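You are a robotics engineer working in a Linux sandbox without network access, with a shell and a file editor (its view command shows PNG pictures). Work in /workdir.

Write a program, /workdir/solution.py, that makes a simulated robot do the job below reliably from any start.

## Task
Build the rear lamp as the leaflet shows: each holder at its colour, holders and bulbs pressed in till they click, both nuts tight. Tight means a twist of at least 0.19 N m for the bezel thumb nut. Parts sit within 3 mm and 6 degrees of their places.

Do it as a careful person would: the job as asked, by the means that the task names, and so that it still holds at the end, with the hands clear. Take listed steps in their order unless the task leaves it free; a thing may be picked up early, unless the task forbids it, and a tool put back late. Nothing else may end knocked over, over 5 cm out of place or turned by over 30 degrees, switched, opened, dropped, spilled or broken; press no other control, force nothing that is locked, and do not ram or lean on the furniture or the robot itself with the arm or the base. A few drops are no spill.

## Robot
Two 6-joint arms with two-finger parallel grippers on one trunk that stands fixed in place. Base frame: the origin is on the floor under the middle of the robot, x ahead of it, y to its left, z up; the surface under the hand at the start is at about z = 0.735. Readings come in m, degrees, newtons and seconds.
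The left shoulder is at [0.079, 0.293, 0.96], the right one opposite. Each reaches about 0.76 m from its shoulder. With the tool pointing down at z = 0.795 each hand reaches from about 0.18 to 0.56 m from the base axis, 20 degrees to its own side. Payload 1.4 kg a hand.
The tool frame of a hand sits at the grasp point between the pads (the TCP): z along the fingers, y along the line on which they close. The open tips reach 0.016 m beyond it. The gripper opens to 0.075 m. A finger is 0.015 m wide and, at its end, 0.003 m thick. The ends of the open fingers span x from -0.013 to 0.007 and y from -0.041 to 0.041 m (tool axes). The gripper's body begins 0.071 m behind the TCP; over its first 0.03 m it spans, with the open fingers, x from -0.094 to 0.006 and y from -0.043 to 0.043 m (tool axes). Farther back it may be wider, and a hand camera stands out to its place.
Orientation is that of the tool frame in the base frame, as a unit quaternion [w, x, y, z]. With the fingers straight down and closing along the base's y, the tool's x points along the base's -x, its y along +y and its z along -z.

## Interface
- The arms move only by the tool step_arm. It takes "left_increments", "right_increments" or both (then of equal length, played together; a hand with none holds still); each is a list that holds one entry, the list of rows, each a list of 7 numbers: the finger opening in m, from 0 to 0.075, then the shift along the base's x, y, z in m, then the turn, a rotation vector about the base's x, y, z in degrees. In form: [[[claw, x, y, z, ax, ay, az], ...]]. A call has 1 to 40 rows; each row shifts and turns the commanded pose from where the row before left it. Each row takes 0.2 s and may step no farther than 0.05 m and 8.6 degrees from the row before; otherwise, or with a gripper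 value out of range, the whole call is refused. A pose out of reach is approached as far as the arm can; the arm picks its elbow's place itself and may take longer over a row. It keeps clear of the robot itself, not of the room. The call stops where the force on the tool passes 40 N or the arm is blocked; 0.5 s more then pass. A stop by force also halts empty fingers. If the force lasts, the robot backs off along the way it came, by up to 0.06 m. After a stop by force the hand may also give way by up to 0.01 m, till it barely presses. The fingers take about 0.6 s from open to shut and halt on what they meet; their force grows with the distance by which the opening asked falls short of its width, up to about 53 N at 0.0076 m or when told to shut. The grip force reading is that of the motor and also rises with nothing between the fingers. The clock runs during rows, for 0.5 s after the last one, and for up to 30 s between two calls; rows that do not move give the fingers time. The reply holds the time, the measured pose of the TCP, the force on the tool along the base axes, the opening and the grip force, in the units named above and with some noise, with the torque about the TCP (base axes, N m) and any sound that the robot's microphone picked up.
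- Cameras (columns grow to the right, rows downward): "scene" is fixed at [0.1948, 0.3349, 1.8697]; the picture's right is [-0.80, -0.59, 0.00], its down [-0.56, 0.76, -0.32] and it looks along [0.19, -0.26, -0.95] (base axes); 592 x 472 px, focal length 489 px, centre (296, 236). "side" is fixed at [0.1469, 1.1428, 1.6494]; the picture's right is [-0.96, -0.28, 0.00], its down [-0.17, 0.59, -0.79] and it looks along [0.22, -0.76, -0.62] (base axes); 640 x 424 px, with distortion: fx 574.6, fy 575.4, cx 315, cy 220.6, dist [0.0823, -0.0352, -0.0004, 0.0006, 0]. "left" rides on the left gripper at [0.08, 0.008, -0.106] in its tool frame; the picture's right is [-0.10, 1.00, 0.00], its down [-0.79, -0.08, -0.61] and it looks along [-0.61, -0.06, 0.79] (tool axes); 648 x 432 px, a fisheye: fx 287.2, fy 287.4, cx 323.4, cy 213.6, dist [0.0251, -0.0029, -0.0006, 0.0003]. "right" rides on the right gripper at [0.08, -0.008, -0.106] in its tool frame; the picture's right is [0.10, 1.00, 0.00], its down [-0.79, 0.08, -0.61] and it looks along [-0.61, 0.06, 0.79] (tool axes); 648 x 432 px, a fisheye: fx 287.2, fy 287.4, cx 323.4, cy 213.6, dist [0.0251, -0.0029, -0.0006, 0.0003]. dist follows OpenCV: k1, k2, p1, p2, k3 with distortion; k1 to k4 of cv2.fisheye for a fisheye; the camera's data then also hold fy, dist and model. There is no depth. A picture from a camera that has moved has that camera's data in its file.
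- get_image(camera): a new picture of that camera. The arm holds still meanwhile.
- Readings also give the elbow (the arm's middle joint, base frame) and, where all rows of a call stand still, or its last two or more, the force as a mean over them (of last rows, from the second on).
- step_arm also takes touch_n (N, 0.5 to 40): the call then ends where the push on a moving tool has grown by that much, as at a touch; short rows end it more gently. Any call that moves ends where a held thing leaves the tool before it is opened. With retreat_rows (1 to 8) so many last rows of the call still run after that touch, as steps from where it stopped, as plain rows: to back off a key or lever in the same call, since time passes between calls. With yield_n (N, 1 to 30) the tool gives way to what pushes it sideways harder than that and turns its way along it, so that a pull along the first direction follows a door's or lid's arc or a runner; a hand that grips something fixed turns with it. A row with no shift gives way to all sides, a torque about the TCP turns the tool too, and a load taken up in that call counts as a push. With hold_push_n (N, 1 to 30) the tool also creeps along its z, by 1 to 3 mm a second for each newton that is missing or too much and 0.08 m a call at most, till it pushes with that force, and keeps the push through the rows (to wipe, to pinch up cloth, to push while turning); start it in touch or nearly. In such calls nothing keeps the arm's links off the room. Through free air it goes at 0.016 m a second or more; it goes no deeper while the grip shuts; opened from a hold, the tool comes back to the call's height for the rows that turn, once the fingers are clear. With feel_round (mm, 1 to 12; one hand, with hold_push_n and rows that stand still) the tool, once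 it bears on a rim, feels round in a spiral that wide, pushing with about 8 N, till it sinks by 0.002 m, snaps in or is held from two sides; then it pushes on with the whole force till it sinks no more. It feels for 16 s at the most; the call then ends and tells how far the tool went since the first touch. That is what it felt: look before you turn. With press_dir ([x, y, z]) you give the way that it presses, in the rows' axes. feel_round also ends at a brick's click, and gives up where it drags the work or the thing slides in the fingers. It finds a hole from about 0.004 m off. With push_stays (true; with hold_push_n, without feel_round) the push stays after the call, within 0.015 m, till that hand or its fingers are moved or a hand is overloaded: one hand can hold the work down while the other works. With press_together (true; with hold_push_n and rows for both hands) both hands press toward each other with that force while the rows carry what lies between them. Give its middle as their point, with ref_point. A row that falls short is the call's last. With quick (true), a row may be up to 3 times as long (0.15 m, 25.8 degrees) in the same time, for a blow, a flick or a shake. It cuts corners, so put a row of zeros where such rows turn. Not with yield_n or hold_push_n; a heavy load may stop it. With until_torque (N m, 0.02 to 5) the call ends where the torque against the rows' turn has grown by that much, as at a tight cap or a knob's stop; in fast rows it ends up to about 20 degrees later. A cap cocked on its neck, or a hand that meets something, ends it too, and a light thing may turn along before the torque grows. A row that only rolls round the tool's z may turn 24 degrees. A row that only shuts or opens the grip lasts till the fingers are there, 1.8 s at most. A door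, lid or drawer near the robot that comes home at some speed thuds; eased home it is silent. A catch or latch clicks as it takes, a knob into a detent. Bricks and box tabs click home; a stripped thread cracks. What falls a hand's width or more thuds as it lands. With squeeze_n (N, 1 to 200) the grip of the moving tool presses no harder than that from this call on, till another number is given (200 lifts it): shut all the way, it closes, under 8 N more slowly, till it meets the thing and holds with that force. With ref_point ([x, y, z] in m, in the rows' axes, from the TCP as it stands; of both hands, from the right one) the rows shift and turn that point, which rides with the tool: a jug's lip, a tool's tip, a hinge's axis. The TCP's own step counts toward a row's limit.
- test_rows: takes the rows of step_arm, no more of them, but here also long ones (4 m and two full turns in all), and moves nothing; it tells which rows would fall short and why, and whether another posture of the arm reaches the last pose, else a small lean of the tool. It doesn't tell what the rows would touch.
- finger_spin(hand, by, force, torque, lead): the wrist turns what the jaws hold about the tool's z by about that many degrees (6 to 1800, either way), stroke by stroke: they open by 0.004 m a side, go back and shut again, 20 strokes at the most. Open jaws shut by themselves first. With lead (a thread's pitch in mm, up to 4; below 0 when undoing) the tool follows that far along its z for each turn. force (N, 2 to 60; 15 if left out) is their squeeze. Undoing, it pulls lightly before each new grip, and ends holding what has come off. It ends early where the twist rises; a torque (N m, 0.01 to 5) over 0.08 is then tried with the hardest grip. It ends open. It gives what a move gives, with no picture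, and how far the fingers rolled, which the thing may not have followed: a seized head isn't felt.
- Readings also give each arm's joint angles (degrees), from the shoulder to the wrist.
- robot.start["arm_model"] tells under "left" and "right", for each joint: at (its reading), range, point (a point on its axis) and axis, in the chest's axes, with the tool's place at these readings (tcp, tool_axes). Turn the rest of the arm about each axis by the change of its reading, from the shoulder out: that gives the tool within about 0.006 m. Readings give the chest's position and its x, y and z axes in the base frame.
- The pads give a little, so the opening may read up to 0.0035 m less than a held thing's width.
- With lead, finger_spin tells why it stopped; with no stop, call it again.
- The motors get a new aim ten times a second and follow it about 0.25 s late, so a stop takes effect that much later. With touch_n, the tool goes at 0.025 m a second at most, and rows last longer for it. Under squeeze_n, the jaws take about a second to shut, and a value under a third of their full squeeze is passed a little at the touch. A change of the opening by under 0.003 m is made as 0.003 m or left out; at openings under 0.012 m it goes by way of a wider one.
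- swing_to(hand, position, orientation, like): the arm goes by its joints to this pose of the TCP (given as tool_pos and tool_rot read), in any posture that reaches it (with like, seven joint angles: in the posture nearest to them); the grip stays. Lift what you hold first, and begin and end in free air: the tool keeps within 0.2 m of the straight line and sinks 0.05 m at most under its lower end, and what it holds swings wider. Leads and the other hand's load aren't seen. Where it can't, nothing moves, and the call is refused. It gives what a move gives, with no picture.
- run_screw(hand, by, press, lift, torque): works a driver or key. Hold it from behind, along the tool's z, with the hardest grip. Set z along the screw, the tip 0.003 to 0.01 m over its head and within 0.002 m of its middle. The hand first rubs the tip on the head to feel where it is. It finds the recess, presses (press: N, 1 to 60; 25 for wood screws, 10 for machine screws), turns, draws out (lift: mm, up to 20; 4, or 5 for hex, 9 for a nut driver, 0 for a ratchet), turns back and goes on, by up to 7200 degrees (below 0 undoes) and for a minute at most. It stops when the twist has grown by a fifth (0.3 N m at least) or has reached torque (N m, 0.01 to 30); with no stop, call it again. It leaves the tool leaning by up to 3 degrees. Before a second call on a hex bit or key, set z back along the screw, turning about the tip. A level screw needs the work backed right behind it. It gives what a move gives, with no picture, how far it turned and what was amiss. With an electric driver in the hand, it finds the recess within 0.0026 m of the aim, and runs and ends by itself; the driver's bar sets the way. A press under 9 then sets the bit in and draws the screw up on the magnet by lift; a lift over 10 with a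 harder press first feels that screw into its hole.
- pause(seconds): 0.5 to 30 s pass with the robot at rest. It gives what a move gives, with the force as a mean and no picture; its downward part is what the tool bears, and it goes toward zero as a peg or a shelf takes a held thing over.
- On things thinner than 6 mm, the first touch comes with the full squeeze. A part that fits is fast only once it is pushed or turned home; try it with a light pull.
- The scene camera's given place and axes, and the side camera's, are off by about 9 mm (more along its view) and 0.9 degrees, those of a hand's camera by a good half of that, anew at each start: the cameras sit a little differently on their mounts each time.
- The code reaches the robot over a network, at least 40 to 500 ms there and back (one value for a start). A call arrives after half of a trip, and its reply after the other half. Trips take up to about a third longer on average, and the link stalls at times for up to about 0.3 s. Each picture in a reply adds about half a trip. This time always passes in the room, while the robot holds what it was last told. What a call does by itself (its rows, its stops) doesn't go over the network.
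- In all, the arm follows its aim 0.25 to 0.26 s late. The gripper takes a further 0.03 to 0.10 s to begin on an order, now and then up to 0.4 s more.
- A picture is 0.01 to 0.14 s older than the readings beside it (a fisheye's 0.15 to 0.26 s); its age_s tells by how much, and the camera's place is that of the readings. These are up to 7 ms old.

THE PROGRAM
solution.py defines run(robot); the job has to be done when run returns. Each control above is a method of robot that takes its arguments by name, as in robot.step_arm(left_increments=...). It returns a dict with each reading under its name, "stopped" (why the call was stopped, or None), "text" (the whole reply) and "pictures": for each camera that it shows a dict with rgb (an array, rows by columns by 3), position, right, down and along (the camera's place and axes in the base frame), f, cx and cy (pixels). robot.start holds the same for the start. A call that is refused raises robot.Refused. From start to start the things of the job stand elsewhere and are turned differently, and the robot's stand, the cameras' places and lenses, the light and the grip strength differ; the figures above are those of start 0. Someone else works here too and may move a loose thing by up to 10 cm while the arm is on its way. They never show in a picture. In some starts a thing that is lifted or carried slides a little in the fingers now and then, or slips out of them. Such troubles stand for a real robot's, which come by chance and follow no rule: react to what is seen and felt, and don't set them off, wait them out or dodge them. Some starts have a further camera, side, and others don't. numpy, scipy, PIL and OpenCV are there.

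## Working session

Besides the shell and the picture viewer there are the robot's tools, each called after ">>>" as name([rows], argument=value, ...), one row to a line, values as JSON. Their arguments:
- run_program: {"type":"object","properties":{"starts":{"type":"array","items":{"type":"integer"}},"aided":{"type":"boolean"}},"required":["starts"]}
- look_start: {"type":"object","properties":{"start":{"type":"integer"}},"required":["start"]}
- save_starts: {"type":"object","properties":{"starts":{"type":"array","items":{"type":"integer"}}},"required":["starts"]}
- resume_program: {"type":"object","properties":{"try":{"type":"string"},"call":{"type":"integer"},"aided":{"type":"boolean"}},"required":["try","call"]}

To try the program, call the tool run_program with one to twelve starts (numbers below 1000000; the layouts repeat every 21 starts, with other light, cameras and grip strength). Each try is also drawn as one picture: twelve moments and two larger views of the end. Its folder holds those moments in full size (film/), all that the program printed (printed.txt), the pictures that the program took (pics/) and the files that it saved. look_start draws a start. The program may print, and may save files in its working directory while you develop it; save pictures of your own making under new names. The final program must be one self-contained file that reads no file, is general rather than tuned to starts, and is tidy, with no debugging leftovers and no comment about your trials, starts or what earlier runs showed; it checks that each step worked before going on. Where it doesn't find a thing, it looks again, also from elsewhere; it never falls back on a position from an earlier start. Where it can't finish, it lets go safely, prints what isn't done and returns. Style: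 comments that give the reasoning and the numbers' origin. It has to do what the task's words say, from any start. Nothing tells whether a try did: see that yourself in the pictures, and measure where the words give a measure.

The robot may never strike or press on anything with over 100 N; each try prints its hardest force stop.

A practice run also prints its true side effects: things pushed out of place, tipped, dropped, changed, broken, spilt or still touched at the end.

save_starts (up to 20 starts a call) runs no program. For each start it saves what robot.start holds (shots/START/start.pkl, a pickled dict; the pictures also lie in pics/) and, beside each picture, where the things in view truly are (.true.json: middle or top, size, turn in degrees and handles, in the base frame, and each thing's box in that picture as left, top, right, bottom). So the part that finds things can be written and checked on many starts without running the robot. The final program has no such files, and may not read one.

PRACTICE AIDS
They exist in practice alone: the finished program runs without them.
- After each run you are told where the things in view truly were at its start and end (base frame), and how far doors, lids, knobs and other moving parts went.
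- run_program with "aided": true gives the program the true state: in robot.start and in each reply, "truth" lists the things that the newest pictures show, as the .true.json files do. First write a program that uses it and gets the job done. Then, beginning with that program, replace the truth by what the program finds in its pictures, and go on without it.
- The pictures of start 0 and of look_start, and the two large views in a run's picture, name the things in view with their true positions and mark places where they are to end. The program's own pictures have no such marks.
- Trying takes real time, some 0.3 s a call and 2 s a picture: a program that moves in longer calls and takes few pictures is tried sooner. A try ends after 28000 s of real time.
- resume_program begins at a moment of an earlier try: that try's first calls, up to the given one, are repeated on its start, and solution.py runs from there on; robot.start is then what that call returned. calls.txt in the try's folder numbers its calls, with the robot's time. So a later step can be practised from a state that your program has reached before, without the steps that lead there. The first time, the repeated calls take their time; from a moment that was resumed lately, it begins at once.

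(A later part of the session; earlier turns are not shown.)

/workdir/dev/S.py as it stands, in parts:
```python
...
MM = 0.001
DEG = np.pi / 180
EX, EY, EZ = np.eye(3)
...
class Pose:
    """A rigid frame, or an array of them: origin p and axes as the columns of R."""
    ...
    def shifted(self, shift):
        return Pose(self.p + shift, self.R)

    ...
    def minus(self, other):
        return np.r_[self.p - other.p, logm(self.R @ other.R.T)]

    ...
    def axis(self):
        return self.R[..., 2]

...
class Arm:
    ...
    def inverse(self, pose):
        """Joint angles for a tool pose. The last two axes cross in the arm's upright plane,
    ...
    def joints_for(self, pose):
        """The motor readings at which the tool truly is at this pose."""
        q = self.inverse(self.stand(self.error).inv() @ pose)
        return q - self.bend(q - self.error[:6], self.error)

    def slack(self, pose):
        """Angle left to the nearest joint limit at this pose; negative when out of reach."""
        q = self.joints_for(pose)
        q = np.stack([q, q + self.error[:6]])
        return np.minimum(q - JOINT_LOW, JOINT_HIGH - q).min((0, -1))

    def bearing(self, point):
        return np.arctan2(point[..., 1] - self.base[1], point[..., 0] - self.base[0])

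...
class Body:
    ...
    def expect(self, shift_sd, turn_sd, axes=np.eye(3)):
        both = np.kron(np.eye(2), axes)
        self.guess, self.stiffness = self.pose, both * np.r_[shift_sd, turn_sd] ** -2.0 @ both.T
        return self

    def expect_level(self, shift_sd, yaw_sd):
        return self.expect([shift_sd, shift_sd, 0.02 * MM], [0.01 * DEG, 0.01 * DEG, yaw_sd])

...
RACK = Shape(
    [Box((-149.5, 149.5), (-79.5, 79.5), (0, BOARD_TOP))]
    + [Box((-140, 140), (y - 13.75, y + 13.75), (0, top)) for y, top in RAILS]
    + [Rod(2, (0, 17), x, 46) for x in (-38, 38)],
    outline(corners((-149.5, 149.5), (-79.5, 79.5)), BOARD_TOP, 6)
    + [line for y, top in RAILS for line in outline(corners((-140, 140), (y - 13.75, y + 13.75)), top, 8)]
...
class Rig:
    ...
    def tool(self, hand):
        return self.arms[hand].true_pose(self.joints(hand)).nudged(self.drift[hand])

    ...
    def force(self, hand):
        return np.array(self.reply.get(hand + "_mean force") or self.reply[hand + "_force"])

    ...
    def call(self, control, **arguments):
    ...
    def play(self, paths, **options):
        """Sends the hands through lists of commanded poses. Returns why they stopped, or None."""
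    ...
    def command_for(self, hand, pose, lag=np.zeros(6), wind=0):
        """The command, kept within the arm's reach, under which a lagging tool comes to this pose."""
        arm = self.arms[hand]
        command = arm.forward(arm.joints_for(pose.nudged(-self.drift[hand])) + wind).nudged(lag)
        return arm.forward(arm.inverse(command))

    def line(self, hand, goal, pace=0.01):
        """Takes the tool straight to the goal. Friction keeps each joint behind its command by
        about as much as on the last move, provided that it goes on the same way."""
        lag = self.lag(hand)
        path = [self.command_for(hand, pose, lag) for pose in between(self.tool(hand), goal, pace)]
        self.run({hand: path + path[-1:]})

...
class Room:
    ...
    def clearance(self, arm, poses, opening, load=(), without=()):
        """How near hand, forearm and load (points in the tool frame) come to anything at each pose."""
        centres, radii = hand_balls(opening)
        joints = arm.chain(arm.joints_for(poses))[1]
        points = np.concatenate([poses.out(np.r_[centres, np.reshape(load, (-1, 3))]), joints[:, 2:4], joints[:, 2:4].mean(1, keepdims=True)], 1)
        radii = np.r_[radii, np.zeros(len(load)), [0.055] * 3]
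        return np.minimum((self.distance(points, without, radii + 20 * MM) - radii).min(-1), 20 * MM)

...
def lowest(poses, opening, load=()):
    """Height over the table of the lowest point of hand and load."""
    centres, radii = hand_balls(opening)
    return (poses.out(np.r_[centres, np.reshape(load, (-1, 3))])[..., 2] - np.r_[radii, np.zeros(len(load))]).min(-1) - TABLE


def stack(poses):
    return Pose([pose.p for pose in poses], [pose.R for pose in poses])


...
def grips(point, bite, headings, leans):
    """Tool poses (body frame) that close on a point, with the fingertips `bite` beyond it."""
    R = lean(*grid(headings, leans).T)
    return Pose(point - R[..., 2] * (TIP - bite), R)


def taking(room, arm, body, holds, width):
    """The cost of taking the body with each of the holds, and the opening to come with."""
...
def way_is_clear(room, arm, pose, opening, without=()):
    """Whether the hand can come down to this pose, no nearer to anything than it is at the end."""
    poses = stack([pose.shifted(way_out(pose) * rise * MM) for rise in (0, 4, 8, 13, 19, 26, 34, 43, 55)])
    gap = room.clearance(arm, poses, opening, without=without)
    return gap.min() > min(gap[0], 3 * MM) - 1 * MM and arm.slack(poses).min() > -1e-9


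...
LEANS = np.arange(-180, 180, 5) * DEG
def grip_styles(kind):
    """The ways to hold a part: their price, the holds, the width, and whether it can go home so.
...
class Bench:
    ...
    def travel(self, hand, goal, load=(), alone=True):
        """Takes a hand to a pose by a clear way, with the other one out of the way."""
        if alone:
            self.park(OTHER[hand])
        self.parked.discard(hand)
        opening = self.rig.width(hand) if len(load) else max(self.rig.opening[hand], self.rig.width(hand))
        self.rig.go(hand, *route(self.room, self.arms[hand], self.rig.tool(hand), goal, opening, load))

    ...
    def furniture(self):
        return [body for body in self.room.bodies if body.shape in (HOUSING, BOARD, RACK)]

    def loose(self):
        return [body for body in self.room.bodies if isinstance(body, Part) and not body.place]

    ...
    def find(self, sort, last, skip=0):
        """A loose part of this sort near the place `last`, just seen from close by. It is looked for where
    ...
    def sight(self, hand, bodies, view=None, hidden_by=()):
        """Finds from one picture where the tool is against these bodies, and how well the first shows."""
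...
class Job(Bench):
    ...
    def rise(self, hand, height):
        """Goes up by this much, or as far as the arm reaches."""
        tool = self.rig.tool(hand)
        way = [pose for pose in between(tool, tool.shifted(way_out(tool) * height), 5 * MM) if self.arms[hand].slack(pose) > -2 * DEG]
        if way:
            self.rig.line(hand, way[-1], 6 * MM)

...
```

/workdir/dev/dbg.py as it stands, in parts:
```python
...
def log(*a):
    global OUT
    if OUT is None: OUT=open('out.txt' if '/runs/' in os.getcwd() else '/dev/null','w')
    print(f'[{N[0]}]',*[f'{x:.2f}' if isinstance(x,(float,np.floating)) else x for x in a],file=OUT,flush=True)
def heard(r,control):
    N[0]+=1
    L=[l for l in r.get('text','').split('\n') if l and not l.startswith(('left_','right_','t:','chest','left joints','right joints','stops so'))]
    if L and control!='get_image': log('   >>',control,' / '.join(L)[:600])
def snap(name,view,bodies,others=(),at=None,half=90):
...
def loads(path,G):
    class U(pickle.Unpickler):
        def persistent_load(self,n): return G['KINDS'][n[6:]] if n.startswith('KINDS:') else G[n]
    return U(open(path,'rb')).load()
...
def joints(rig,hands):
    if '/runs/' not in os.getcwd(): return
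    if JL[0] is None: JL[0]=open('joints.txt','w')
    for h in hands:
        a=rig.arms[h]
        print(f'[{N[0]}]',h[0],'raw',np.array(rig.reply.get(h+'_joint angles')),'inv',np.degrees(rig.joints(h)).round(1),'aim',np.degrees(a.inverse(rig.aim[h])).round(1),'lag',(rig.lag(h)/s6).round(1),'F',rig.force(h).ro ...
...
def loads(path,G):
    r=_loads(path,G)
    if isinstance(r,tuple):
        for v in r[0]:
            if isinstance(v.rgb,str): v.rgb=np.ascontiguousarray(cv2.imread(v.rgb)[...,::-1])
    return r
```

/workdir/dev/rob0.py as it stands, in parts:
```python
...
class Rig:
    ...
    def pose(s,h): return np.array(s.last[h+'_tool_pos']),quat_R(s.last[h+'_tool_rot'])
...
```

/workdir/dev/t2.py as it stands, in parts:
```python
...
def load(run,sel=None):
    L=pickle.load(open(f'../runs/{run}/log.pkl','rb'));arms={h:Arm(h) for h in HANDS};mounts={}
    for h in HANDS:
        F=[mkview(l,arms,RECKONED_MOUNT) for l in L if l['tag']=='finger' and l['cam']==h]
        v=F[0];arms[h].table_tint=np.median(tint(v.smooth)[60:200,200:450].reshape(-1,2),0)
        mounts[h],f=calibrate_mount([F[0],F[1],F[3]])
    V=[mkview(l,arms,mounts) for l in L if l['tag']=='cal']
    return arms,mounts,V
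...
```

```bash
cd /workdir/dev && cat > c2.py <<'E'
import S,dbg,sys,pickle,time
from S import *
S.log=print
job=dbg.loads('/workdir/runs/036_start230/ck/1714.pkl',vars(S))
room=job.room;room.shunned=[];arms=list(job.arms.values());arm=arms[1]
part=[p for p in job.loose() if p.sort[0]=='nut'][0]
print('err',arm.error[:6]/DEG,arm.error[6:9]/MM,arm.error[9:]/DEG)
for b in room.bodies:
    if not b.place: print([k for k,v in vars(S).items() if v is b.shape],b.pose.p/MM,b.pose.yaw/DEG)
part.pose=Pose(part.pose.p)
price,holds,width,final=list(grip_styles(part.kind))[-1]
poses=part.pose@holds
sl=arm.slack(poses)/DEG;tilt=np.arccos(np.clip(-poses.axis[:,2],-1,1))/DEG
lo=lowest(poses,width+4*MM)/MM
cost,op=taking(room,arm,part,holds,width)
cl=room.clearance(arm,poses,width+7*MM,without=[part])/MM
for k in np.nonzero((sl>-3)&(lo>-2))[0]:
    print(k//len(LEANS)*10,round(tilt[k],1),'slack',round(sl[k],1),'low',round(lo[k],1),'clear',round(cl[k],1),cost[k],way_is_clear(room,arm,poses[k],op[k]),arm.joints_for(poses[k])/DEG)
E
python3 c2.py; cat y1.py | head -60
```

```text
err [-0.15  0.32 -0.6  -1.13  0.89  3.98] [-3.39 -1.11 -2.43] [-0.11 -0.88  0.04  0.03  0.19  0.16]
['HOUSING'] [300.78  -3.07 735.  ] -89.92287770024662
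['BOARD'] [543.35 427.3  734.97] -89.97640177202368
['RACK'] [ 540.21 -302.73  734.93] -90.85349643555585
['LEAFLET'] [747.48 117.55 735.  ] -94.0
['REST'] [617.48  97.55 735.  ] -88.08114025325074
['NUT'] [ 757.52 -241.67  734.84] -0.4535138632269336
0 52.2 slack -0.7 low 6.5 clear -2.4 inf False [ 5.97 83.51 31.91 13.84 -5.43 -7.72]
0 52.7 slack 1.4 low 5.2 clear -3.8 inf True [ 5.99 82.65 34.05 12.07 -5.47 -7.69]
0 53.2 slack 3.4 low 3.8 clear -5.1 inf True [ 6.   81.89 35.96 10.42 -5.51 -7.65]
0 53.7 slack 5.1 low 2.5 clear -6.4 inf True [ 6.01 81.23 37.7   8.85 -5.55 -7.62]
0 54.2 slack 6.7 low 1.2 clear -7.8 inf True [ 6.02 80.63 39.3   7.36 -5.59 -7.59]
0 54.6 slack 8.2 low -0.2 clear -9.1 inf True [ 6.04 80.09 40.78  5.91 -5.63 -7.56]
0 55.1 slack 9.6 low -1.5 clear -10.4 inf True [ 6.05 79.6  42.18  4.52 -5.67 -7.53]
10 52.2 slack -0.8 low 6.5 clear -2.5 inf False [ 4.   83.56 31.82 13.87  4.14 -0.34]
10 52.7 slack 1.4 low 5.2 clear -3.8 inf True [ 3.99 82.69 33.97 12.1   4.18 -0.37]
10 53.2 slack 3.3 low 3.8 clear -5.1 inf True [ 3.98 81.93 35.89 10.45  4.22 -0.41]
10 53.7 slack 5.0 low 2.5 clear -6.4 inf True [ 3.96 81.27 37.63  8.88  4.26 -0.44]
10 54.2 slack 6.6 low 1.2 clear -7.8 inf True [ 3.95 80.67 39.24  7.38  4.3  -0.48]
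10 54.6 slack 8.1 low -0.2 clear -9.1 inf True [ 3.94 80.13 40.73  5.93  4.34 -0.52]
10 55.1 slack 9.5 low -1.5 clear -10.4 inf True [ 3.93 79.64 42.12  4.54  4.38 -0.55]
20 53.7 slack -1.7 low 2.5 clear -6.5 inf False [ 1.97 84.4  30.86 13.75 13.88  6.92]
20 54.2 slack 0.4 low 1.2 clear -7.8 inf False [ 1.93 83.54 32.99 11.98 14.    6.81]
20 54.6 slack 2.3 low -0.2 clear -9.1 inf True [ 1.9  82.81 34.89 10.34 14.13  6.71]
20 55.1 slack 4.0 low -1.5 clear -10.5 inf True [ 1.86 82.16 36.6   8.78 14.25  6.6 ]
350 53.7 slack -1.5 low 2.5 clear -6.4 inf False [  8.01  84.25  31.13  13.64 -15.17 -14.98]
350 54.2 slack 0.6 low 1.2 clear -7.7 inf True [  8.04  83.4   33.24  11.89 -15.29 -14.88]
350 54.6 slack 2.5 low -0.2 clear -9.1 inf True [  8.08  82.67  35.11  10.25 -15.41 -14.78]
350 55.1 slack 4.2 low -1.5 clear -10.4 inf True [  8.12  82.03  36.81   8.7  -15.54 -14.68]
"""offline plan-level test: y1.py layout[:seed] ..."""
import sys,pickle,time
import S,dbg
from S import *
S.log=lambda *a:None
def setup(l,seed):
    d=pickle.load(open(f'/workdir/tmp/layout/{l}.pkl','rb'))
    B=[Body(sh,Pose(*b)) for sh,b in zip((HOUSING,BOARD,RACK,BEZEL,LEAFLET,REST),d['B'])]
    F=[Part(so,Pose(p,R)) for so,p,R in d['F']]
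    arms={h:Arm(h) for h in HANDS}
    rng=np.random.default_rng(seed)
    for h in HANDS:
        arms[h].error=d['err'][h].copy()
        if seed: arms[h].error[:6]=pickle.load(open(f'/workdir/tmp/layout/{rng.choice(HAVE)}.pkl','rb'))['err'][rng.choice(HANDS)][:6]
    return Room(B+F,d['ends']),arms,B
import glob
HAVE=[int(f.split('/')[-1][:-4]) for f in glob.glob('/workdir/tmp/layout/*.pkl')]
def sim(l,seed):
    room,arms,B=setup(l,seed);A=list(arms.values());housing=B[0];out=[]
    job=Job.__new__(Job);job.room=room;job.arms=arms;job.housing=housing;job.bezel=B[3]
    def move(part,seat,lay_price,tag):
        for _ in range(4):
            cost,grip=plan_grip(room,A,part,seat,lay_price)
            n=seat and in_the_way(room,A,part,seat,lay_price,cost)
            if not n: break
            tag.append(f'[{cost:.0f} clear {n}');move(n,None,3,tag);tag.append(']')
        if grip is None: raise Trouble('no grip')
        arm=arms[grip.hand]
        _,purpose,place=plan_place(room,arm,part,grip,seat,relay_spot(room,A,arm,part,seat),lay_price)
        tag.append(f'{grip.hand[0]}{purpose}{cost:.0f}'+('' if abs(grip.width-part.kind.width)<1e-4 else f'w{grip.width*1000:.0f}'))
        g=part.pose@grip.hold;up=g.shifted(way_out(g)*55*MM)
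        route(room,arm,PARK[grip.hand],up,WIDE)
        room.bodies.remove(part);skin=grip.hold.inv().out(part.skin)
        lift=part.kind.entry-part.kind.seat+31*MM if purpose in('home','loose') else 35*MM
        try: route(room,arm,g.shifted(way_out(g)*45*MM),place.shifted(EZ*lift)@grip.hold,grip.width,skin)
        finally: room.bodies.append(part)
        part.pose=place
        if purpose=='stand': part.pose=at_rest(part.kind,place,[]) or flat(*place.p[:2],TABLE)
        return purpose
    job.clear_away=lambda part:move(part,None,3,out)
    home=job.clear_home()
    for h in HANDS: job.post_grip(h,home)
    housing.pose=home
    for step in STEPS:
        tag=[]
        try:
            if step.sort[0]=='bezel':
                bezel=B[3]
                for _ in range(2):
                    places=housing.pose@flat(0,0,POST_TOP*MM)@Pose(np.zeros((2,3)),turn(2,[0,np.pi]))
                    cost,grip,place=plan_carry(room,A,bezel,ACROSS_BEZEL,66*MM,places);tag.append(f'across{cost:.0f}');fin=cost<8
                    if not fin:
                        cost,grip,place=plan_carry(room,A,bezel,BY_WEB,18*MM,*bezel_spots(room,A,bezel));tag.append(f'web{cost:.0f}')
                    if grip is None: raise Trouble('no bezel grip')
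                    arm=arms[grip.hand];g=bezel.pose@grip.hold
                    route(room,arm,PARK[grip.hand],g.shifted(way_out(g)*55*MM),WIDE)
                    tag.append(f'slack{arm.slack(g.shifted(way_out(g)*55*MM))/DEG:.0f}')
                    room.bodies.remove(bezel)
                    try: route(room,arm,g.shifted(way_out(g)*45*MM),place.shifted(EZ*(59 if fin else 35)*MM)@grip.hold,grip.width,grip.hold.inv().out(bezel.skin))
                    finally: room.bodies.append(bezel)
```

```bash
cd /workdir && cat src/p8_eyes*; grep -n "checkpoint" runs/036_start230/out.txt | head -3; python3 - <<'E'
import pickle,glob
f=sorted(glob.glob('/workdir/shots/*/start.pkl'))[0]
d=pickle.load(open(f,'rb'))
m=d['arm_model']['right']
print(m if not isinstance(m,dict) else {k:v for k,v in m.items()})
E
```

```text
# ----------------------------------------------------------------------------------------------
# The work place: getting about in it, and keeping track of what is where
# ----------------------------------------------------------------------------------------------

OTHER = {"left": "right", "right": "left"}
PARK = {hand: Pose([0.30, 0.35 * SIDE[hand], 0.95], lean(0, 0)) for hand in HANDS}

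# First views of the left hand (mirrored for the right): bearing from the shoulder, distance, height,
# heading against that bearing, tilt. They see the middle of the table while every joint takes
# several angles, and stay over it, clear of whatever stands at its ends and its back.
FIRST_VIEWS = ((-30, 0.42, 0.87, 90, -30), (-45, 0.40, 0.87, 75, 30), (-40, 0.42, 0.87, 45, 30), (-50, 0.52, 0.90, 45, 20),
               (-35, 0.38, 0.87, 30, 30), (-30, 0.54, 0.87, 30, 20), (-25, 0.50, 0.87, 0, 10), (-5, 0.38, 0.87, 30, -10),
               (0, 0.46, 0.87, -30, 10), (5, 0.48, 0.87, -90, 0))
ACROSS = -np.pi / 2 + span(20 * DEG, 0.7 * DEG)       # long things lie roughly along the table
DEPTHS = (0.16, 0.79)                                 # the part of the table's depth that the arms reach


class Bench:
    def __init__(self, robot):
        self.rig, self.room = Rig(robot), Room()
        self.arms = self.rig.arms
        self.parked, self.housing, self.bezel = set(), None, None
        self.vanished = {}               # by sort: the last part that was not found again where it had been

    def park(self, hand):
        if hand not in self.parked:
            self.travel(hand, PARK[hand], alone=False)
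            self.parked.add(hand)

    def travel(self, hand, goal, load=(), alone=True):
        """Takes a hand to a pose by a clear way, with the other one out of the way."""
        if alone:
            self.park(OTHER[hand])
        self.parked.discard(hand)
        opening = self.rig.width(hand) if len(load) else max(self.rig.opening[hand], self.rig.width(hand))
        self.rig.go(hand, *route(self.room, self.arms[hand], self.rig.tool(hand), goal, opening, load))

    def first_views(self, hand):
        """Calibrates a hand's camera on its fingers, over bare table, and takes the first views."""
        rig, arm, side = self.rig, self.arms[hand], SIDE[hand]
        place = np.array([0.27, side * 0.1, 0.86])
        rig.go(hand, Pose(place, lean(arm.bearing(place), -25 * DEG)))
        fingers, views = [], []
        for opening in (0.03, 0.055, WIDE):
            rig.set_fingers(hand, opening)
            fingers.append(rig.look(hand))
        arm.table_tint = np.median(tint(smooth(fingers[-1].rgb))[60:200, 200:450].reshape(-1, 2), 0)
        rig.mount[hand], share = calibrate_mount(fingers)
        log(hand, "mount", share, rig.mount[hand].minus(RECKONED_MOUNT[hand]) / s6)   #D
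        for bearing, distance, z, heading, tilt in FIRST_VIEWS:
            place = np.r_[(arm.base + distance * turn(2, side * bearing * DEG)[:, 0])[:2], z]
            rig.go(hand, Pose(place, lean(side * (bearing + heading) * DEG, tilt * DEG)))
            views.append(rig.look(hand))
        rig.go(hand, PARK[hand])
        return views

    def survey(self):
        """Finds the furniture, calibrates the arms on it, and then finds the parts."""
        for hand in HANDS:
            self.rig.go(hand, PARK[hand])
        views = [view for hand in HANDS for view in self.first_views(hand)]
        self.parked, self.housing = set(HANDS), calibrate_on_housing(views)
        self.find_furniture(views)
        self.room.ends = find_table_ends(views)
        self.find_furniture(self.cover(views, (0.36, 0.69), self.room.ends + [0.09, -0.09]))
        self.register(views)
        self.take_stock(views, DEPTHS, self.room.ends + [0.02, -0.02])

    def find_furniture(self, views):
        """The bezel lies behind the housing, with the board to their left and the rack to their right."""
        for view in views:
            view.put(view.reckoned())
        self.bezel = search_flat(views, BEZEL, TABLE + BEZEL_LIES * MM, (0.5, 0.72), (-0.2, 0.2), ACROSS)
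        furniture = [self.housing, self.bezel, search_flat(views, BOARD, TABLE, (0.4, 0.62), (0.2, 0.55), ACROSS),
                     search_flat(views, RACK, TABLE, (0.4, 0.62), (-0.55, -0.2), np.r_[ACROSS, ACROSS + np.pi])]
        fit(views, furniture, arms=list(self.arms.values()), reaches=(4, 3, 2))
        rest = Body(REST, flat(*self.bezel.pose.p[:2], TABLE, self.bezel.pose.yaw))
        self.room.bodies = furniture + [find_leaflet(views, self.bezel), rest]
        log("furniture", len(views), self.room.ends, [((b.pose.p[:2] * 1000).round(), round(b.pose.yaw / DEG)) for b in self.room.bodies[:5]], np.std([v.tool.minus(v.reckoned()) for v in views], 0) / s6, [float(round(agreement(views[::2], b)[0], 2)) for b in furniture])   #D

    def cover(self, views, xs, ys, count=3):
        """Adds views until each place within the bounds shows in several from near by."""
        spaced = lambda ends: np.linspace(*ends, int(np.ceil(np.ptp(ends) / 0.115)) + 1)
        leaflet = next(body for body in self.room.bodies if body.shape is LEAFLET)
        for point in grid(spaced(ys), spaced(xs), [TABLE + 0.02])[:, [1, 0, 2]]:
            along, behind, _ = leaflet.pose.into(point)
            if behind < -0.02 or abs(along) > 0.23:
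                self.look_round(views, point, count)
        return views

    def look_round(self, views, point, count):
        arm, ball = self.arms["left" if point[1] > 0 else "right"], point + 0.03 * np.r_[np.eye(3)[:2], -np.eye(3)[:2]]
        eyes = [view.camera.p for view in views if np.linalg.norm(view.camera.p - point) < 0.27 and view.sees(ball).all()]
        for pose in viewpoints(self.room, arm, point, count - len(eyes), eyes) if len(eyes) < count else ():
            with suppress(NoWay):
                self.rig.opening[arm.hand] = WIDE
                self.travel(arm.hand, pose)
                views.append(self.rig.look(arm.hand))
        return views

    def furniture(self):
        return [body for body in self.room.bodies if body.shape in (HOUSING, BOARD, RACK)]

    def loose(self):
        return [body for body in self.room.bodies if isinstance(body, Part) and not body.place]

    def fitted(self):
        return [body for body in self.room.bodies if body.place]

    def take_stock(self, views, xs, ys, missed=None):
        """Replaces what was known of the loose parts within the bounds by what the views show."""
        gone = [part for part in self.loose() if within(part.middle, xs, ys)]
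        self.room.bodies = self.room.others(*gone)
        wanted = {sort: number - sum(isinstance(body, Part) and body.sort == sort for body in self.room.bodies) for sort, number in STOCK.items()}
        dbg.stock(views, self.room.bodies, wanted, xs, ys, [*gone, *self.vanished.values()], globals())   #D
        found = find_parts(views, wanted, self.room.bodies, xs, ys, [*gone, *self.vanished.values()], missed)
        self.room.bodies += found
        self.vanished.update({part.sort: part for part in gone if not any(new.sort == part.sort and new.crowds(part) for new in found)})
        for p in found: log("  found", p, p.middle * 1000, "tilt", np.arccos(p.pose.axis[2]) / DEG, "merit", p.merit, *[(p.middle - g.middle) * 1000 for g in gone if g.sort == p.sort][:1])   #D
        return found

    def register(self, views):
        """Lines fresh views up on the furniture near them, which may itself have crept a little."""
        near = [body.expect_level(1 * MM, 0.3 * DEG) for body in self.furniture() if any(body.distance(view.camera.p) < 0.25 for view in views)]
        for view in views:
            slide_onto(view, [body for body in near if body.distance(view.camera.p) < 0.25], self.room.bodies, gain=0.25)
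        near = [body for body in near if agreement(views, body, self.room.bodies)[0] > 0.15]
        if near:
            fit(views, near, self.room.bodies, (3, 2))
        self.ride()

    def ride(self):
        for body in self.fitted():
            body.pose = self.housing.pose @ body.place

    def search(self, centre, half, missed=None):
        """Looks afresh at a square of the table."""
        xs = np.clip(centre[0] + np.array([-half, half]), *DEPTHS)
        ys = np.clip(centre[1] + np.array([-half, half]), *(self.room.ends + [0.02, -0.02]))
        views = self.look_round([], centre, 4) if half < 0.06 else self.cover([], xs + [0.04, -0.04], ys + [0.04, -0.04], 4)
        self.register(views)
        found = self.take_stock(views, xs, ys, missed)
        for p in found[:1]: [snap(f"insp{i}", v, [p], self.room.bodies, p.middle, 50) for i, v in enumerate(views_of(views, p.middle, 0.01, 2))]   #D
        return found

    def find(self, sort, last, skip=0):
        """A loose part of this sort near the place `last`, just seen from close by. It is looked for where
        it is known to be, then round there (someone may have moved it by 0.1 m), then all over the table."""
        for half in (0.14, 0.14, 1.0, None):
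            known = sorted((part for part in self.loose() if part.sort == sort), key=lambda part: np.linalg.norm(part.middle - last))
            if known:
                last = known[0 if self.housing.distance(known[0].middle) < 0.05 else skip % len(known)].middle
                found = [part for part in self.search(last, 0.045) if part.sort == sort]
                if found:
                    return min(found, key=lambda part: np.linalg.norm(part.middle - last))
            if half and (known or half > 0.5):
                self.search(last, half)
        for part in self.search(self.vanished[sort].middle, 0.045, sort) if sort in self.vanished else ():
            if part.sort == sort:        # it may lean on something, where little of it shows as it should
                return part
        raise Missing(f"no {sort[1]} {sort[0]} is to be found")

    def find_plate(self, body, spread, heights=(0,)):
        """Finds the housing or the bezel at one of these heights (mm): first where it was, then up to
        0.13 m from there. Returns the views, which are aimed `spread` to either side of its middle."""
        old, views, others = body.pose, [], self.room.others(body)
        for half, turning, enough in ((0.015, 4 * DEG, 0.38), (0.13, 40 * DEG, 0.3)):
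            for x, y in grid(span(half, 0.12), span(half, 0.12)):
                for side in (-spread, spread):
                    self.look_round(views, old.out([x + side, y, body.shape.middle[2]]), 3)
            if body is not self.housing:
                self.register(views)
            found = []
            for z in sorted(TABLE + np.array(heights) * MM, key=lambda z: abs(z - old.p[2]))[:1 if half < 0.1 else None]:
                body.pose = search_flat(views, body.shape, z, *(old.p[:2, None] + [-half, half]), old.yaw + span(turning, 0.7 * DEG)).pose
                self.ride()
                fit(views, [body.expect_level(5 * MM, 2 * DEG)], others)
                found.append((agreement(views, body, others)[0], body.pose))
            share, body.pose = max(found, key=lambda f: f[0])
            self.ride()
            log("plate", len(views), share, body.pose.p * 1000, body.pose.yaw / DEG, np.std([v.tool.minus(v.reckoned()) / s6 for v in views], 0))   #D
            if share > enough:
                return views
        body.pose = old
        self.ride()
        raise Missing(f"the {'housing' if body is self.housing else 'bezel'} is not to be found")

    def sight_lamp(self, hand, view, hidden_by=()):
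        """As sight, for the housing and what is in it, which hides more and more of the housing."""
        edges = [Moved(edge, body.place) for body in self.fitted() if body.shape not in (BULB, NUT) for edge in body.shape.edges]
        lamp = Body(Shape(HOUSING.solids, HOUSING.edges + edges, HOUSING.holes), self.housing.pose).expect_level(1.5 * MM, 0.5 * DEG)
        share = self.sight(hand, [lamp], view, hidden_by)
        self.housing.pose = lamp.pose
        self.ride()
        return share

    def sight(self, hand, bodies, view=None, hidden_by=()):
        """Finds from one picture where the tool is against these bodies, and how well the first shows."""
        view, others = view or self.rig.look(hand), [*self.room.bodies, *hidden_by]
        view.put(self.rig.tool(hand))
        before = self.rig.tool(hand).inv() @ bodies[0].pose   #D
        slide_onto(view, bodies, others)
        fit([view], bodies, others, (3, 2))
        self.rig.trust(view)
        self.ride()
        share, count = agreement([view], bodies[0], others)
        log("sight", "q", view.q / DEG, share, count, "drift", self.rig.drift[hand] / s6, "moved in tool", (view.tool.inv() @ bodies[0].pose).minus(before) / s6)   #D
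        snap("sight", view, [*bodies, *hidden_by], others, view.tool.out([0, 0, 0.035]), 110)   #D
        return share


23:[169] checkpoint surveyed
45:[229] checkpoint 0 ('holder', 'orange') t=472.7 real=816 cpu=117 rss=374
72:[267] checkpoint 1 ('holder', 'red') t=544.2 real=900 cpu=119 rss=374
{'at': [-34.7, 4.14, 0.0, 92.83, 82.42, 90.68, -34.62], 'range': [[-148.0, 173.0], [-88.0, 118.0], [0.0, 0.0], [2.0, 175.0], [-88.0, 88.0], [2.0, 178.0], [-118.0, 118.0]], 'point': [[0.06, -0.3, -0.0409], [0.0765, -0.3114, 0.0], [0.0765, -0.3114, 0.0], [0.0921, -0.3222, 0.2633], [0.298, -0.4648, 0.2932], [0.3311, -0.4878, 0.2196], [0.2987, -0.4658, 0.1839]], 'axis': [[0.0, 0.0, 1.0], [0.5693, 0.8221, 0.0], [0.0, 0.0, 0.0], [0.5693, 0.8221, 0.0], [0.5693, 0.8221, 0.0], [-0.8221, 0.5693, -0.0108], [0.0021, -0.0159, -0.9999]], 'slides': [False, False, False, False, False, False, False], 'tcp': [0.255, -0.4678, 0.0528], 'tool_axes': [[-1.0, 0.0015, -0.0022], [0.0015, 0.9999, -0.0159], [0.0021, -0.0159, -0.9999]]}
```

```bash
cd /workdir && cat > tmp/exp.py <<'E'
import dbg
rig=job.rig;hand='right';arm=job.arms[hand]
part=job.find(("nut","brass"),np.array([0.758,-0.24,0.745]))
part.pose=Pose(part.pose.p)
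b=arm.bearing(part.pose.p)
def G_(t,h=13,bite=1): return part.pose@grips(EZ*h*MM,bite*MM,[b],[t*DEG])[0]
def rep(tag,goal): log(tag,'q',rig.joints(hand)/DEG,'aimq',arm.inverse(rig.aim[hand])/DEG,'off',rig.tool(hand).minus(goal)/s6,'lag',rig.lag(hand)/s6,'F',rig.force(hand),'clear',job.room.clearance(arm,stack([rig.tool(hand)]),0.04,without=[part])/MM)
job.travel(hand,G_(56).shifted(EZ*55*MM))
rig.opening[hand]=0.04
for t in (56,54,53,52,51,50.5,50):
    for z in (45,30,20):
        goal=G_(t).shifted(EZ*z*MM)
        try: rig.line(hand,goal,4*MM)
        except Trouble as e: log('T',e)
        rep(f'tilt {t} z {z} want q3 {arm.joints_for(goal)[2]/DEG:.1f}',goal)
for t in (54,):
    for z in (40,30):
        goal=G_(t).shifted(EZ*z*MM);rig.line(hand,goal,4*MM)
    job.sight(hand,[part.expect([1*MM,1*MM,0.3*MM],[1*DEG]*3)]+[p.expect_level(0.3*MM,0.1*DEG) for p in job.furniture() if p.shape is RACK])
    for z in (20,14,10,8,6,4,2,0,-2,-4):
        goal=G_(t).shifted(EZ*z*MM)
        lag=rig.lag(hand) if z>=14 else lag
        rig.play({hand:[rig.command_for(hand,goal,lag)]*4})
        rep(f'down {t} z {z}',goal)
    rig.call('get_image',camera='scene')
    job.rise(hand,50*MM)
E
echo /workdir/runs/036_start230/ck/169.pkl > tmp/resume
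```

```text
(no output)
```

>>> resume_program(try="036_start230", call=169)

```text
start 230: the program ran to its end; ended at 405 s after 46 calls; force stops 0; side effects: none; picture: runs/037_start230/film.png
truly, at the start (base frame, m): rear lamp housing middle [0.488, 0.059, 0.771], turned -87.0 degrees; reflector cup middle [0.438, 0.589, 0.753], turned 66.0 degrees; amber lens middle [0.622, 0.476, 0.763], turned 51.0 degrees; reflector cup middle [0.465, 0.485, 0.757], turned 28.0 degrees; red lens middle [0.664, 0.333, 0.754], turned -18.0 degrees; reflector cup middle [0.496, 0.392, 0.757], turned 180.0 degrees; red lens middle [0.546, 0.598, 0.76], turned 48.0 degrees; reflector cup middle [0.496, 0.316, 0.757], turned 180.0 degrees; clear lens middle [0.572, 0.35, 0.763], turned 75.0 degrees; lamp bezel middle [0.614, 0.1, 0.761], turned -88.0 degrees; orange bulb holder middle [0.488, -0.186, 0.76], turned -1.0 degrees; amber flasher bulb middle [0.538, -0.263, 0.768], turned -1.0 degrees; red bulb holder middle [0.484, -0.338, 0.76], turned -1.0 degrees; clear signal bulb middle [0.61, -0.502, 0.745], turned -12.0 degrees; blue bulb holder middle [0.437, -0.403, 0.747], turned 143.0 degrees; clear signal bulb middle [0.536, -0.339, 0.768], turned -1.0 degrees
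truly, at the end (base frame, m): rear lamp housing middle [0.488, 0.059, 0.771], turned -87.0 degrees; reflector cup middle [0.438, 0.589, 0.753], turned 66.0 degrees; amber lens middle [0.622, 0.476, 0.763], turned 51.0 degrees; reflector cup middle [0.465, 0.485, 0.757], turned 28.0 degrees; red lens middle [0.664, 0.333, 0.754], turned -18.0 degrees; reflector cup middle [0.496, 0.392, 0.757], turned 180.0 degrees; red lens middle [0.546, 0.598, 0.76], turned 48.0 degrees; reflector cup middle [0.496, 0.316, 0.757], turned 180.0 degrees; clear lens middle [0.572, 0.35, 0.763], turned 75.0 degrees; lamp bezel middle [0.614, 0.1, 0.761], turned -88.0 degrees; orange bulb holder middle [0.488, -0.186, 0.76], turned -1.0 degrees; amber flasher bulb middle [0.538, -0.263, 0.768], turned -1.0 degrees; red bulb holder middle [0.484, -0.338, 0.76], turned -1.0 degrees; clear signal bulb middle [0.61, -0.502, 0.745], turned -12.0 degrees; blue bulb holder middle [0.437, -0.403, 0.747], turned 143.0 degrees; clear signal bulb middle [0.536, -0.339, 0.768], turned -1.0 degrees
```

```bash
cd /workdir && cat runs/037*/out.txt | sed -e 's/  */ /g' | cut -c1-330
```

```text
[178] found brass nut [ 758.18 -241.42 743.48] tilt 0.15 merit 0.95 [1.12 0.06 0.22]
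[180] tilt 56 z 45 want q3 45.0 q [ 4.93 73.39 44.58 7.51 -0.8 -4.39] aimq [ 5.22 73.7 44.55 7.43 -1.18 -4.53] off [-0.07 -0.98 1.18 0.18 0.22 -0.17] lag [-0.72 2.45 -3.1 -0.12 0.18 -0.1 ] F [-1. -0.2 1.2] clear [20.]
[181] tilt 56 z 30 want q3 45.2 q [ 5.05 75.13 44.96 5.4 -0.85 -4.36] aimq [ 5.33 75.37 45.08 5.03 -1.24 -4.33] off [-0.38 0.28 -0.54 0.13 0.22 -0.07] lag [-0.35 2.17 -2.6 -0.25 -0.03 -0.02] F [-1. -0.9 1.2] clear [12.96]
[182] tilt 56 z 20 want q3 45.1 q [ 5.12 75.93 45.3 3.91 -1.13 -4.28] aimq [ 5.32 76.5 45.16 3.62 -1.26 -4.16] off [ 0.15 0.27 2.07 -0.06 -0.14 -0.19] lag [-0.53 1.91 -4.68 -0.18 0.12 0.16] F [-0.4 -0.2 0.1] clear [6.21]
[183] tilt 54 z 45 want q3 38.9 q [ 5.15 76.36 40. 11.46 -1.08 -4.1 ] aimq [ 5.23 76.1 39. 12.32 -0.99 -4.07] off [ -2.43 0.39 -12.49 -0.24 0.52 -0.03] lag [ 2. 1.5 7.76 0.07 -0.39 0.19] F [-0.8 -0.1 -0.5] clear [20.]
[184] tilt 54 z 30 want q3 39.3 q [ 5.12 76.43 39.43 11.19 -1.06 -4.21] aimq [ 5.13 76.88 38.34 11.66 -0.76 -4.15] off [ 0.49 0.49 6.64 -0.08 -0.24 -0.09] lag [ 1.45 1.04 1.12 0.15 -0.15 0.28] F [-1.8 -0.7 0.7] clear [20.]
[185] tilt 54 z 20 want q3 39.3 q [ 4.96 77.87 39.01 9.73 -0.65 -4.25] aimq [ 5.05 78.73 38.27 10.13 -0.56 -4.13] off [ 2.4 -0.07 7.05 0.23 -0.65 0.05] lag [-1.04 1.1 -5.92 -0.08 0.51 0.23] F [0.5 0.3 0.6] clear [15.2]
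[186] tilt 53 z 45 want q3 35.1 q [ 5.09 78.31 35.95 15.07 -0.58 -4.18] aimq [ 5.12 78. 34.44 16.36 -0.76 -4.06] off [ -3.64 1.05 -16.71 0.07 1.05 0.26] lag [ 2.75 0.01 10.71 -0.16 -0.54 -0.04] F [ 0. -0.4 -0.1] clear [20.]
[187] tilt 53 z 30 want q3 35.7 q [ 5. 78.51 34.21 15.57 -0.48 -4.14] aimq [ 5.07 78.29 34.16 15.31 -1.03 -4.07] off [0.92 0.75 6.94 0.18 0.03 0.29] lag [ 1.77 -0.74 3.74 -0.35 -0.57 -0.33] F [-0.8 0.3 -0.2] clear [20.]
[188] tilt 53 z 20 want q3 35.8 q [ 5.03 79.08 35.67 12.66 -1.07 -4.12] aimq [ 5.1 79.4 35.81 12.54 -1.4 -4.12] off [ 2.82 -0.46 8.19 -0.1 -0.88 -0.13] lag [-1.17 -0.26 -4.42 -0.24 0.32 -0.19] F [ 0.1 -0.5 0.4] clear [18.4]
[189] tilt 52 z 45 want q3 30.3 q [ 5. 79.75 30.5 19.47 -1.15 -4.21] aimq [ 5.1 79.38 30.71 19.54 -1.18 -4.18] off [-1.14 -1.33 -7.14 -0.2 0.43 -0.29] lag [ 0.01 1.06 2.68 -0.02 -0.11 0.09] F [-0.1 -0.4 -0.8] clear [20.]
[190] tilt 52 z 30 want q3 31.2 q [ 4.94 80.2 30.65 18.25 -0.89 -4.13] aimq [ 5.13 80.03 31.46 17.69 -0.87 -4.16] off [ 0.94 -1.26 4.99 -0.05 -0.19 -0.1 ] lag [-0.99 2.32 -2.3 0.02 0.09 0.19] F [-1.4 0.1 -0.7] clear [20.]
[191] tilt 52 z 20 want q3 31.4 q [ 5.1 81.11 32.18 15.55 -0.88 -4.17] aimq [ 5.23 81.35 32.1 15.93 -0.83 -4.21] off [ 0.83 0.71 0.99 0.01 -0.45 0.05] lag [-1.85 1.62 -3.29 0.01 0.54 0.14] F [1.7 0.1 0.7] clear [14.47]
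[192] tilt 51 z 45 want q3 23.2 q [ 4.97 82.12 24.51 24.35 -0.79 -4.23] aimq [ 5.16 82.55 23.19 25.08 -0.79 -4.22] off [-2.53 -0.75 -5.74 0.01 0.71 -0.06] lag [ 0.76 2.36 2.4 0.01 -0.16 0.2 ] F [ 3.2 -0.1 -0.9] clear [20.]
[193] tilt 51 z 30 want q3 24.9 q [ 4.96 85.23 19.92 24.95 -0.64 -4.29] aimq [ 5.22 83.56 23.67 22.89 -0.84 -4.17] off [ 2.05 0. 3.98 0.23 -0.16 0.02] lag [-1.43 2.34 -1.62 -0.22 0. 0.18] F [-1. 0. -0.5] clear [20.]
[194] tilt 51 z 20 want q3 25.3 q [ 5.15 83.38 27.83 19.36 -0.81 -4.28] aimq [ 5.3 83.15 27.59 19.57 -1.05 -4.06] off [-2.28 1.39 -5.43 0.07 0.3 0.09] lag [ 0.92 0.95 3.78 -0.3 -0.29 0.1 ] F [ 1. 1.1 -1. ] clear [11.46]
[195] tilt 50.5 z 45 want q3 16.8 q [ 5.03 82.22 22.8 25.35 -0.88 -4.25] aimq [ 5.17 85.21 16.32 28.99 -1.08 -3.96] off [-0.42 -0.04 2.49 0.06 -0.4 -0.07] lag [ 0.81 0.95 1.27 -0.36 0.12 0.17] F [-4. -0.5 0.3] clear [20.]
[196] tilt 50.5 z 30 want q3 19.1 q [ 5.05 84.1 23.63 24.13 -0.75 -4.22] aimq [ 5.17 87.03 16.32 27.58 -1.04 -3.9 ] off [-4.7 0.1 -7.1 -0.01 1.07 0.06] lag [ 4.68 0.76 8.27 -0.35 -0.96 0.11] F [ 1.5 0.3 -0.5] clear [20.]
[197] tilt 50.5 z 20 want q3 20.2 q [ 5.05 84.69 22.58 22.53 -0.78 -4.18] aimq [ 5.15 87.68 16.32 25.85 -1.13 -3.86] off [ 2.34 0.59 7.81 0.12 -0.97 0.07] lag [ 1.2 0.08 0.48 -0.48 0.02 0.04] F [ 1.4 1. -0.3] clear [20.]
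[198] tilt 50 z 45 want q3 16.8 q [ 4.91 83.04 22.36 26.11 -0.82 -4.17] aimq [ 5.13 85.34 16.32 29.68 -1.2 -3.86] off [-3.6 -1.66 -6.06 -0.02 0.22 -0.1 ] lag [ 1.43 1.43 6.31 -0.46 -0.2 0.14] F [-1.2 -0.5 0.6] clear [20.]
[199] tilt 50 z 30 want q3 16.8 q [ 4.99 84.55 19.18 27.11 -0.81 -4.24] aimq [ 5.25 86.41 16.32 28.39 -1.21 -3.87] off [-0.71 -0.47 11.16 0.1 -0.44 -0.06] lag [-0.49 1.7 -4.93 -0.56 0.24 0.2 ] F [-2.4 1.1 -0.3] clear [20.]
[200] tilt 50 z 20 want q3 16.8 q [ 4.99 85.32 22.88 23.05 -1. -4.16] aimq [ 5.3 88.62 16.32 26.63 -1.24 -3.82] off [-2.3 -1.22 -3.26 -0.11 -0.04 -0.15] lag [ 0.19 2.78 -1.69 -0.44 0.28 0.35] F [-3.6 -0.2 1.3] clear [15.47]
[203] sight q [ 5.08 76.77 39.51 11.28 -0.8 -4.05] 0.75 82 drift [ 0.34 0.52 -0.63 0.04 -0. 0. ] moved in tool [-0.35 -1.35 -1.13 0.4 -0.21 -0.54]
[204] down 54 z 20 q [ 5.08 77.31 39.93 9.3 -0.95 -3.95] aimq [ 5.18 78.43 38.32 10.07 -1.39 -3.71] off [ 2.45 0.96 7.6 0.47 -0.62 0.11] lag [ 0.69 -0.15 -3.78 -0.48 0.25 -0.1 ] F [-1.23 0.13 0.43] clear [15.38]
[205] down 54 z 14 q [ 5.13 78.82 40. 8.26 -1.53 -3.86] aimq [ 5.23 79.58 38.68 9.22 -1.77 -3.47] off [ 0.66 -0.35 -1.63 0.02 -0.11 -0.25] lag [ 0. 0.2 -2.18 -0.49 0.36 0.14] F [-1.52 -0.56 0.45] clear [3.21]
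[206] down 54 z 10 q [ 5.12 79.59 39.21 8.7 -1.44 -3.77] aimq [ 5.23 80.1 38.55 8.83 -1.77 -3.47] off [ 0.09 -0.36 -2.15 -0.04 0.3 -0.14] lag [ 0.59 0.21 -1.67 -0.43 -0.04 0.03] F [-3.59 -0.43 0.82] clear [0.49]
[207] down 54 z 8 q [ 5.18 79.74 39.11 8.5 -1.66 -3.85] aimq [ 5.23 80.36 38.48 8.64 -1.77 -3.47] off [ 0.58 -0.06 -0.65 -0.09 0.15 -0.29] lag [ 0.08 -0.08 -3.17 -0.38 0.11 0.19] F [-1.56 0.1 0.37] clear [0.12]
[208] down 54 z 6 q [ 5.15 80.36 38.32 8.65 -1.48 -3.78] aimq [ 5.23 80.63 38.39 8.46 -1.77 -3.47] off [ 1.28 0.03 -0.76 -0.04 0.15 -0.14] lag [-0.63 -0.17 -3.07 -0.44 0.11 0.04] F [-2.66 -0.06 0.52] clear [-1.97]
[209] down 54 z 4 q [ 5.15 80.57 38.17 8.6 -1.48 -3.78] aimq [ 5.23 80.9 38.3 8.28 -1.77 -3.47] off [ 1.38 0.02 0.04 -0.04 0.15 -0.14] lag [-0.74 -0.17 -3.87 -0.44 0.11 0.04] F [-3.19 -0.47 1.1 ] clear [-3.17]
[210] down 54 z 2 q [ 5.15 80.59 38.16 8.59 -1.48 -3.78] aimq [ 5.23 81.18 38.2 8.1 -1.77 -3.47] off [ 1.38 0.02 1.94 -0.04 0.15 -0.14] lag [-0.75 -0.16 -5.77 -0.44 0.11 0.04] F [-3.26 -0.55 1.78] clear [-3.27]
[211] down 54 z 0 q [ 5.19 80.81 37.7 8.97 -1.51 -3.81] aimq [ 5.23 81.46 38.09 7.93 -1.77 -3.47] off [ 1.28 0.52 3.43 -0.04 0.3 -0.14] lag [-0.66 -0.66 -7.27 -0.43 -0.04 0.03] F [-3.7 -0.24 2.3 ] clear [-3.4]
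[212] down 54 z -2 q [ 5.12 81.01 37.22 9.36 -1.44 -3.77] aimq [ 5.23 81.74 37.97 7.77 -1.77 -3.47] off [ 1.48 -0.18 5.42 -0.04 0.4 -0.14] lag [-0.87 0.05 -9.26 -0.43 -0.15 0.03] F [-2.7 -0.07 2.7 ] clear [-3.14]
[213] down 54 z -4 q [ 5.16 80.99 37.28 9.31 -1.47 -3.8 ] aimq [ 5.23 82.03 37.84 7.61 -1.77 -3.47] off [ 1.38 0.22 7.32 -0.04 0.4 -0.14] lag [ -0.77 -0.34 -11.16 -0.43 -0.15 0.03] F [-1.51 0.32 2.58] clear [-3.24]
```

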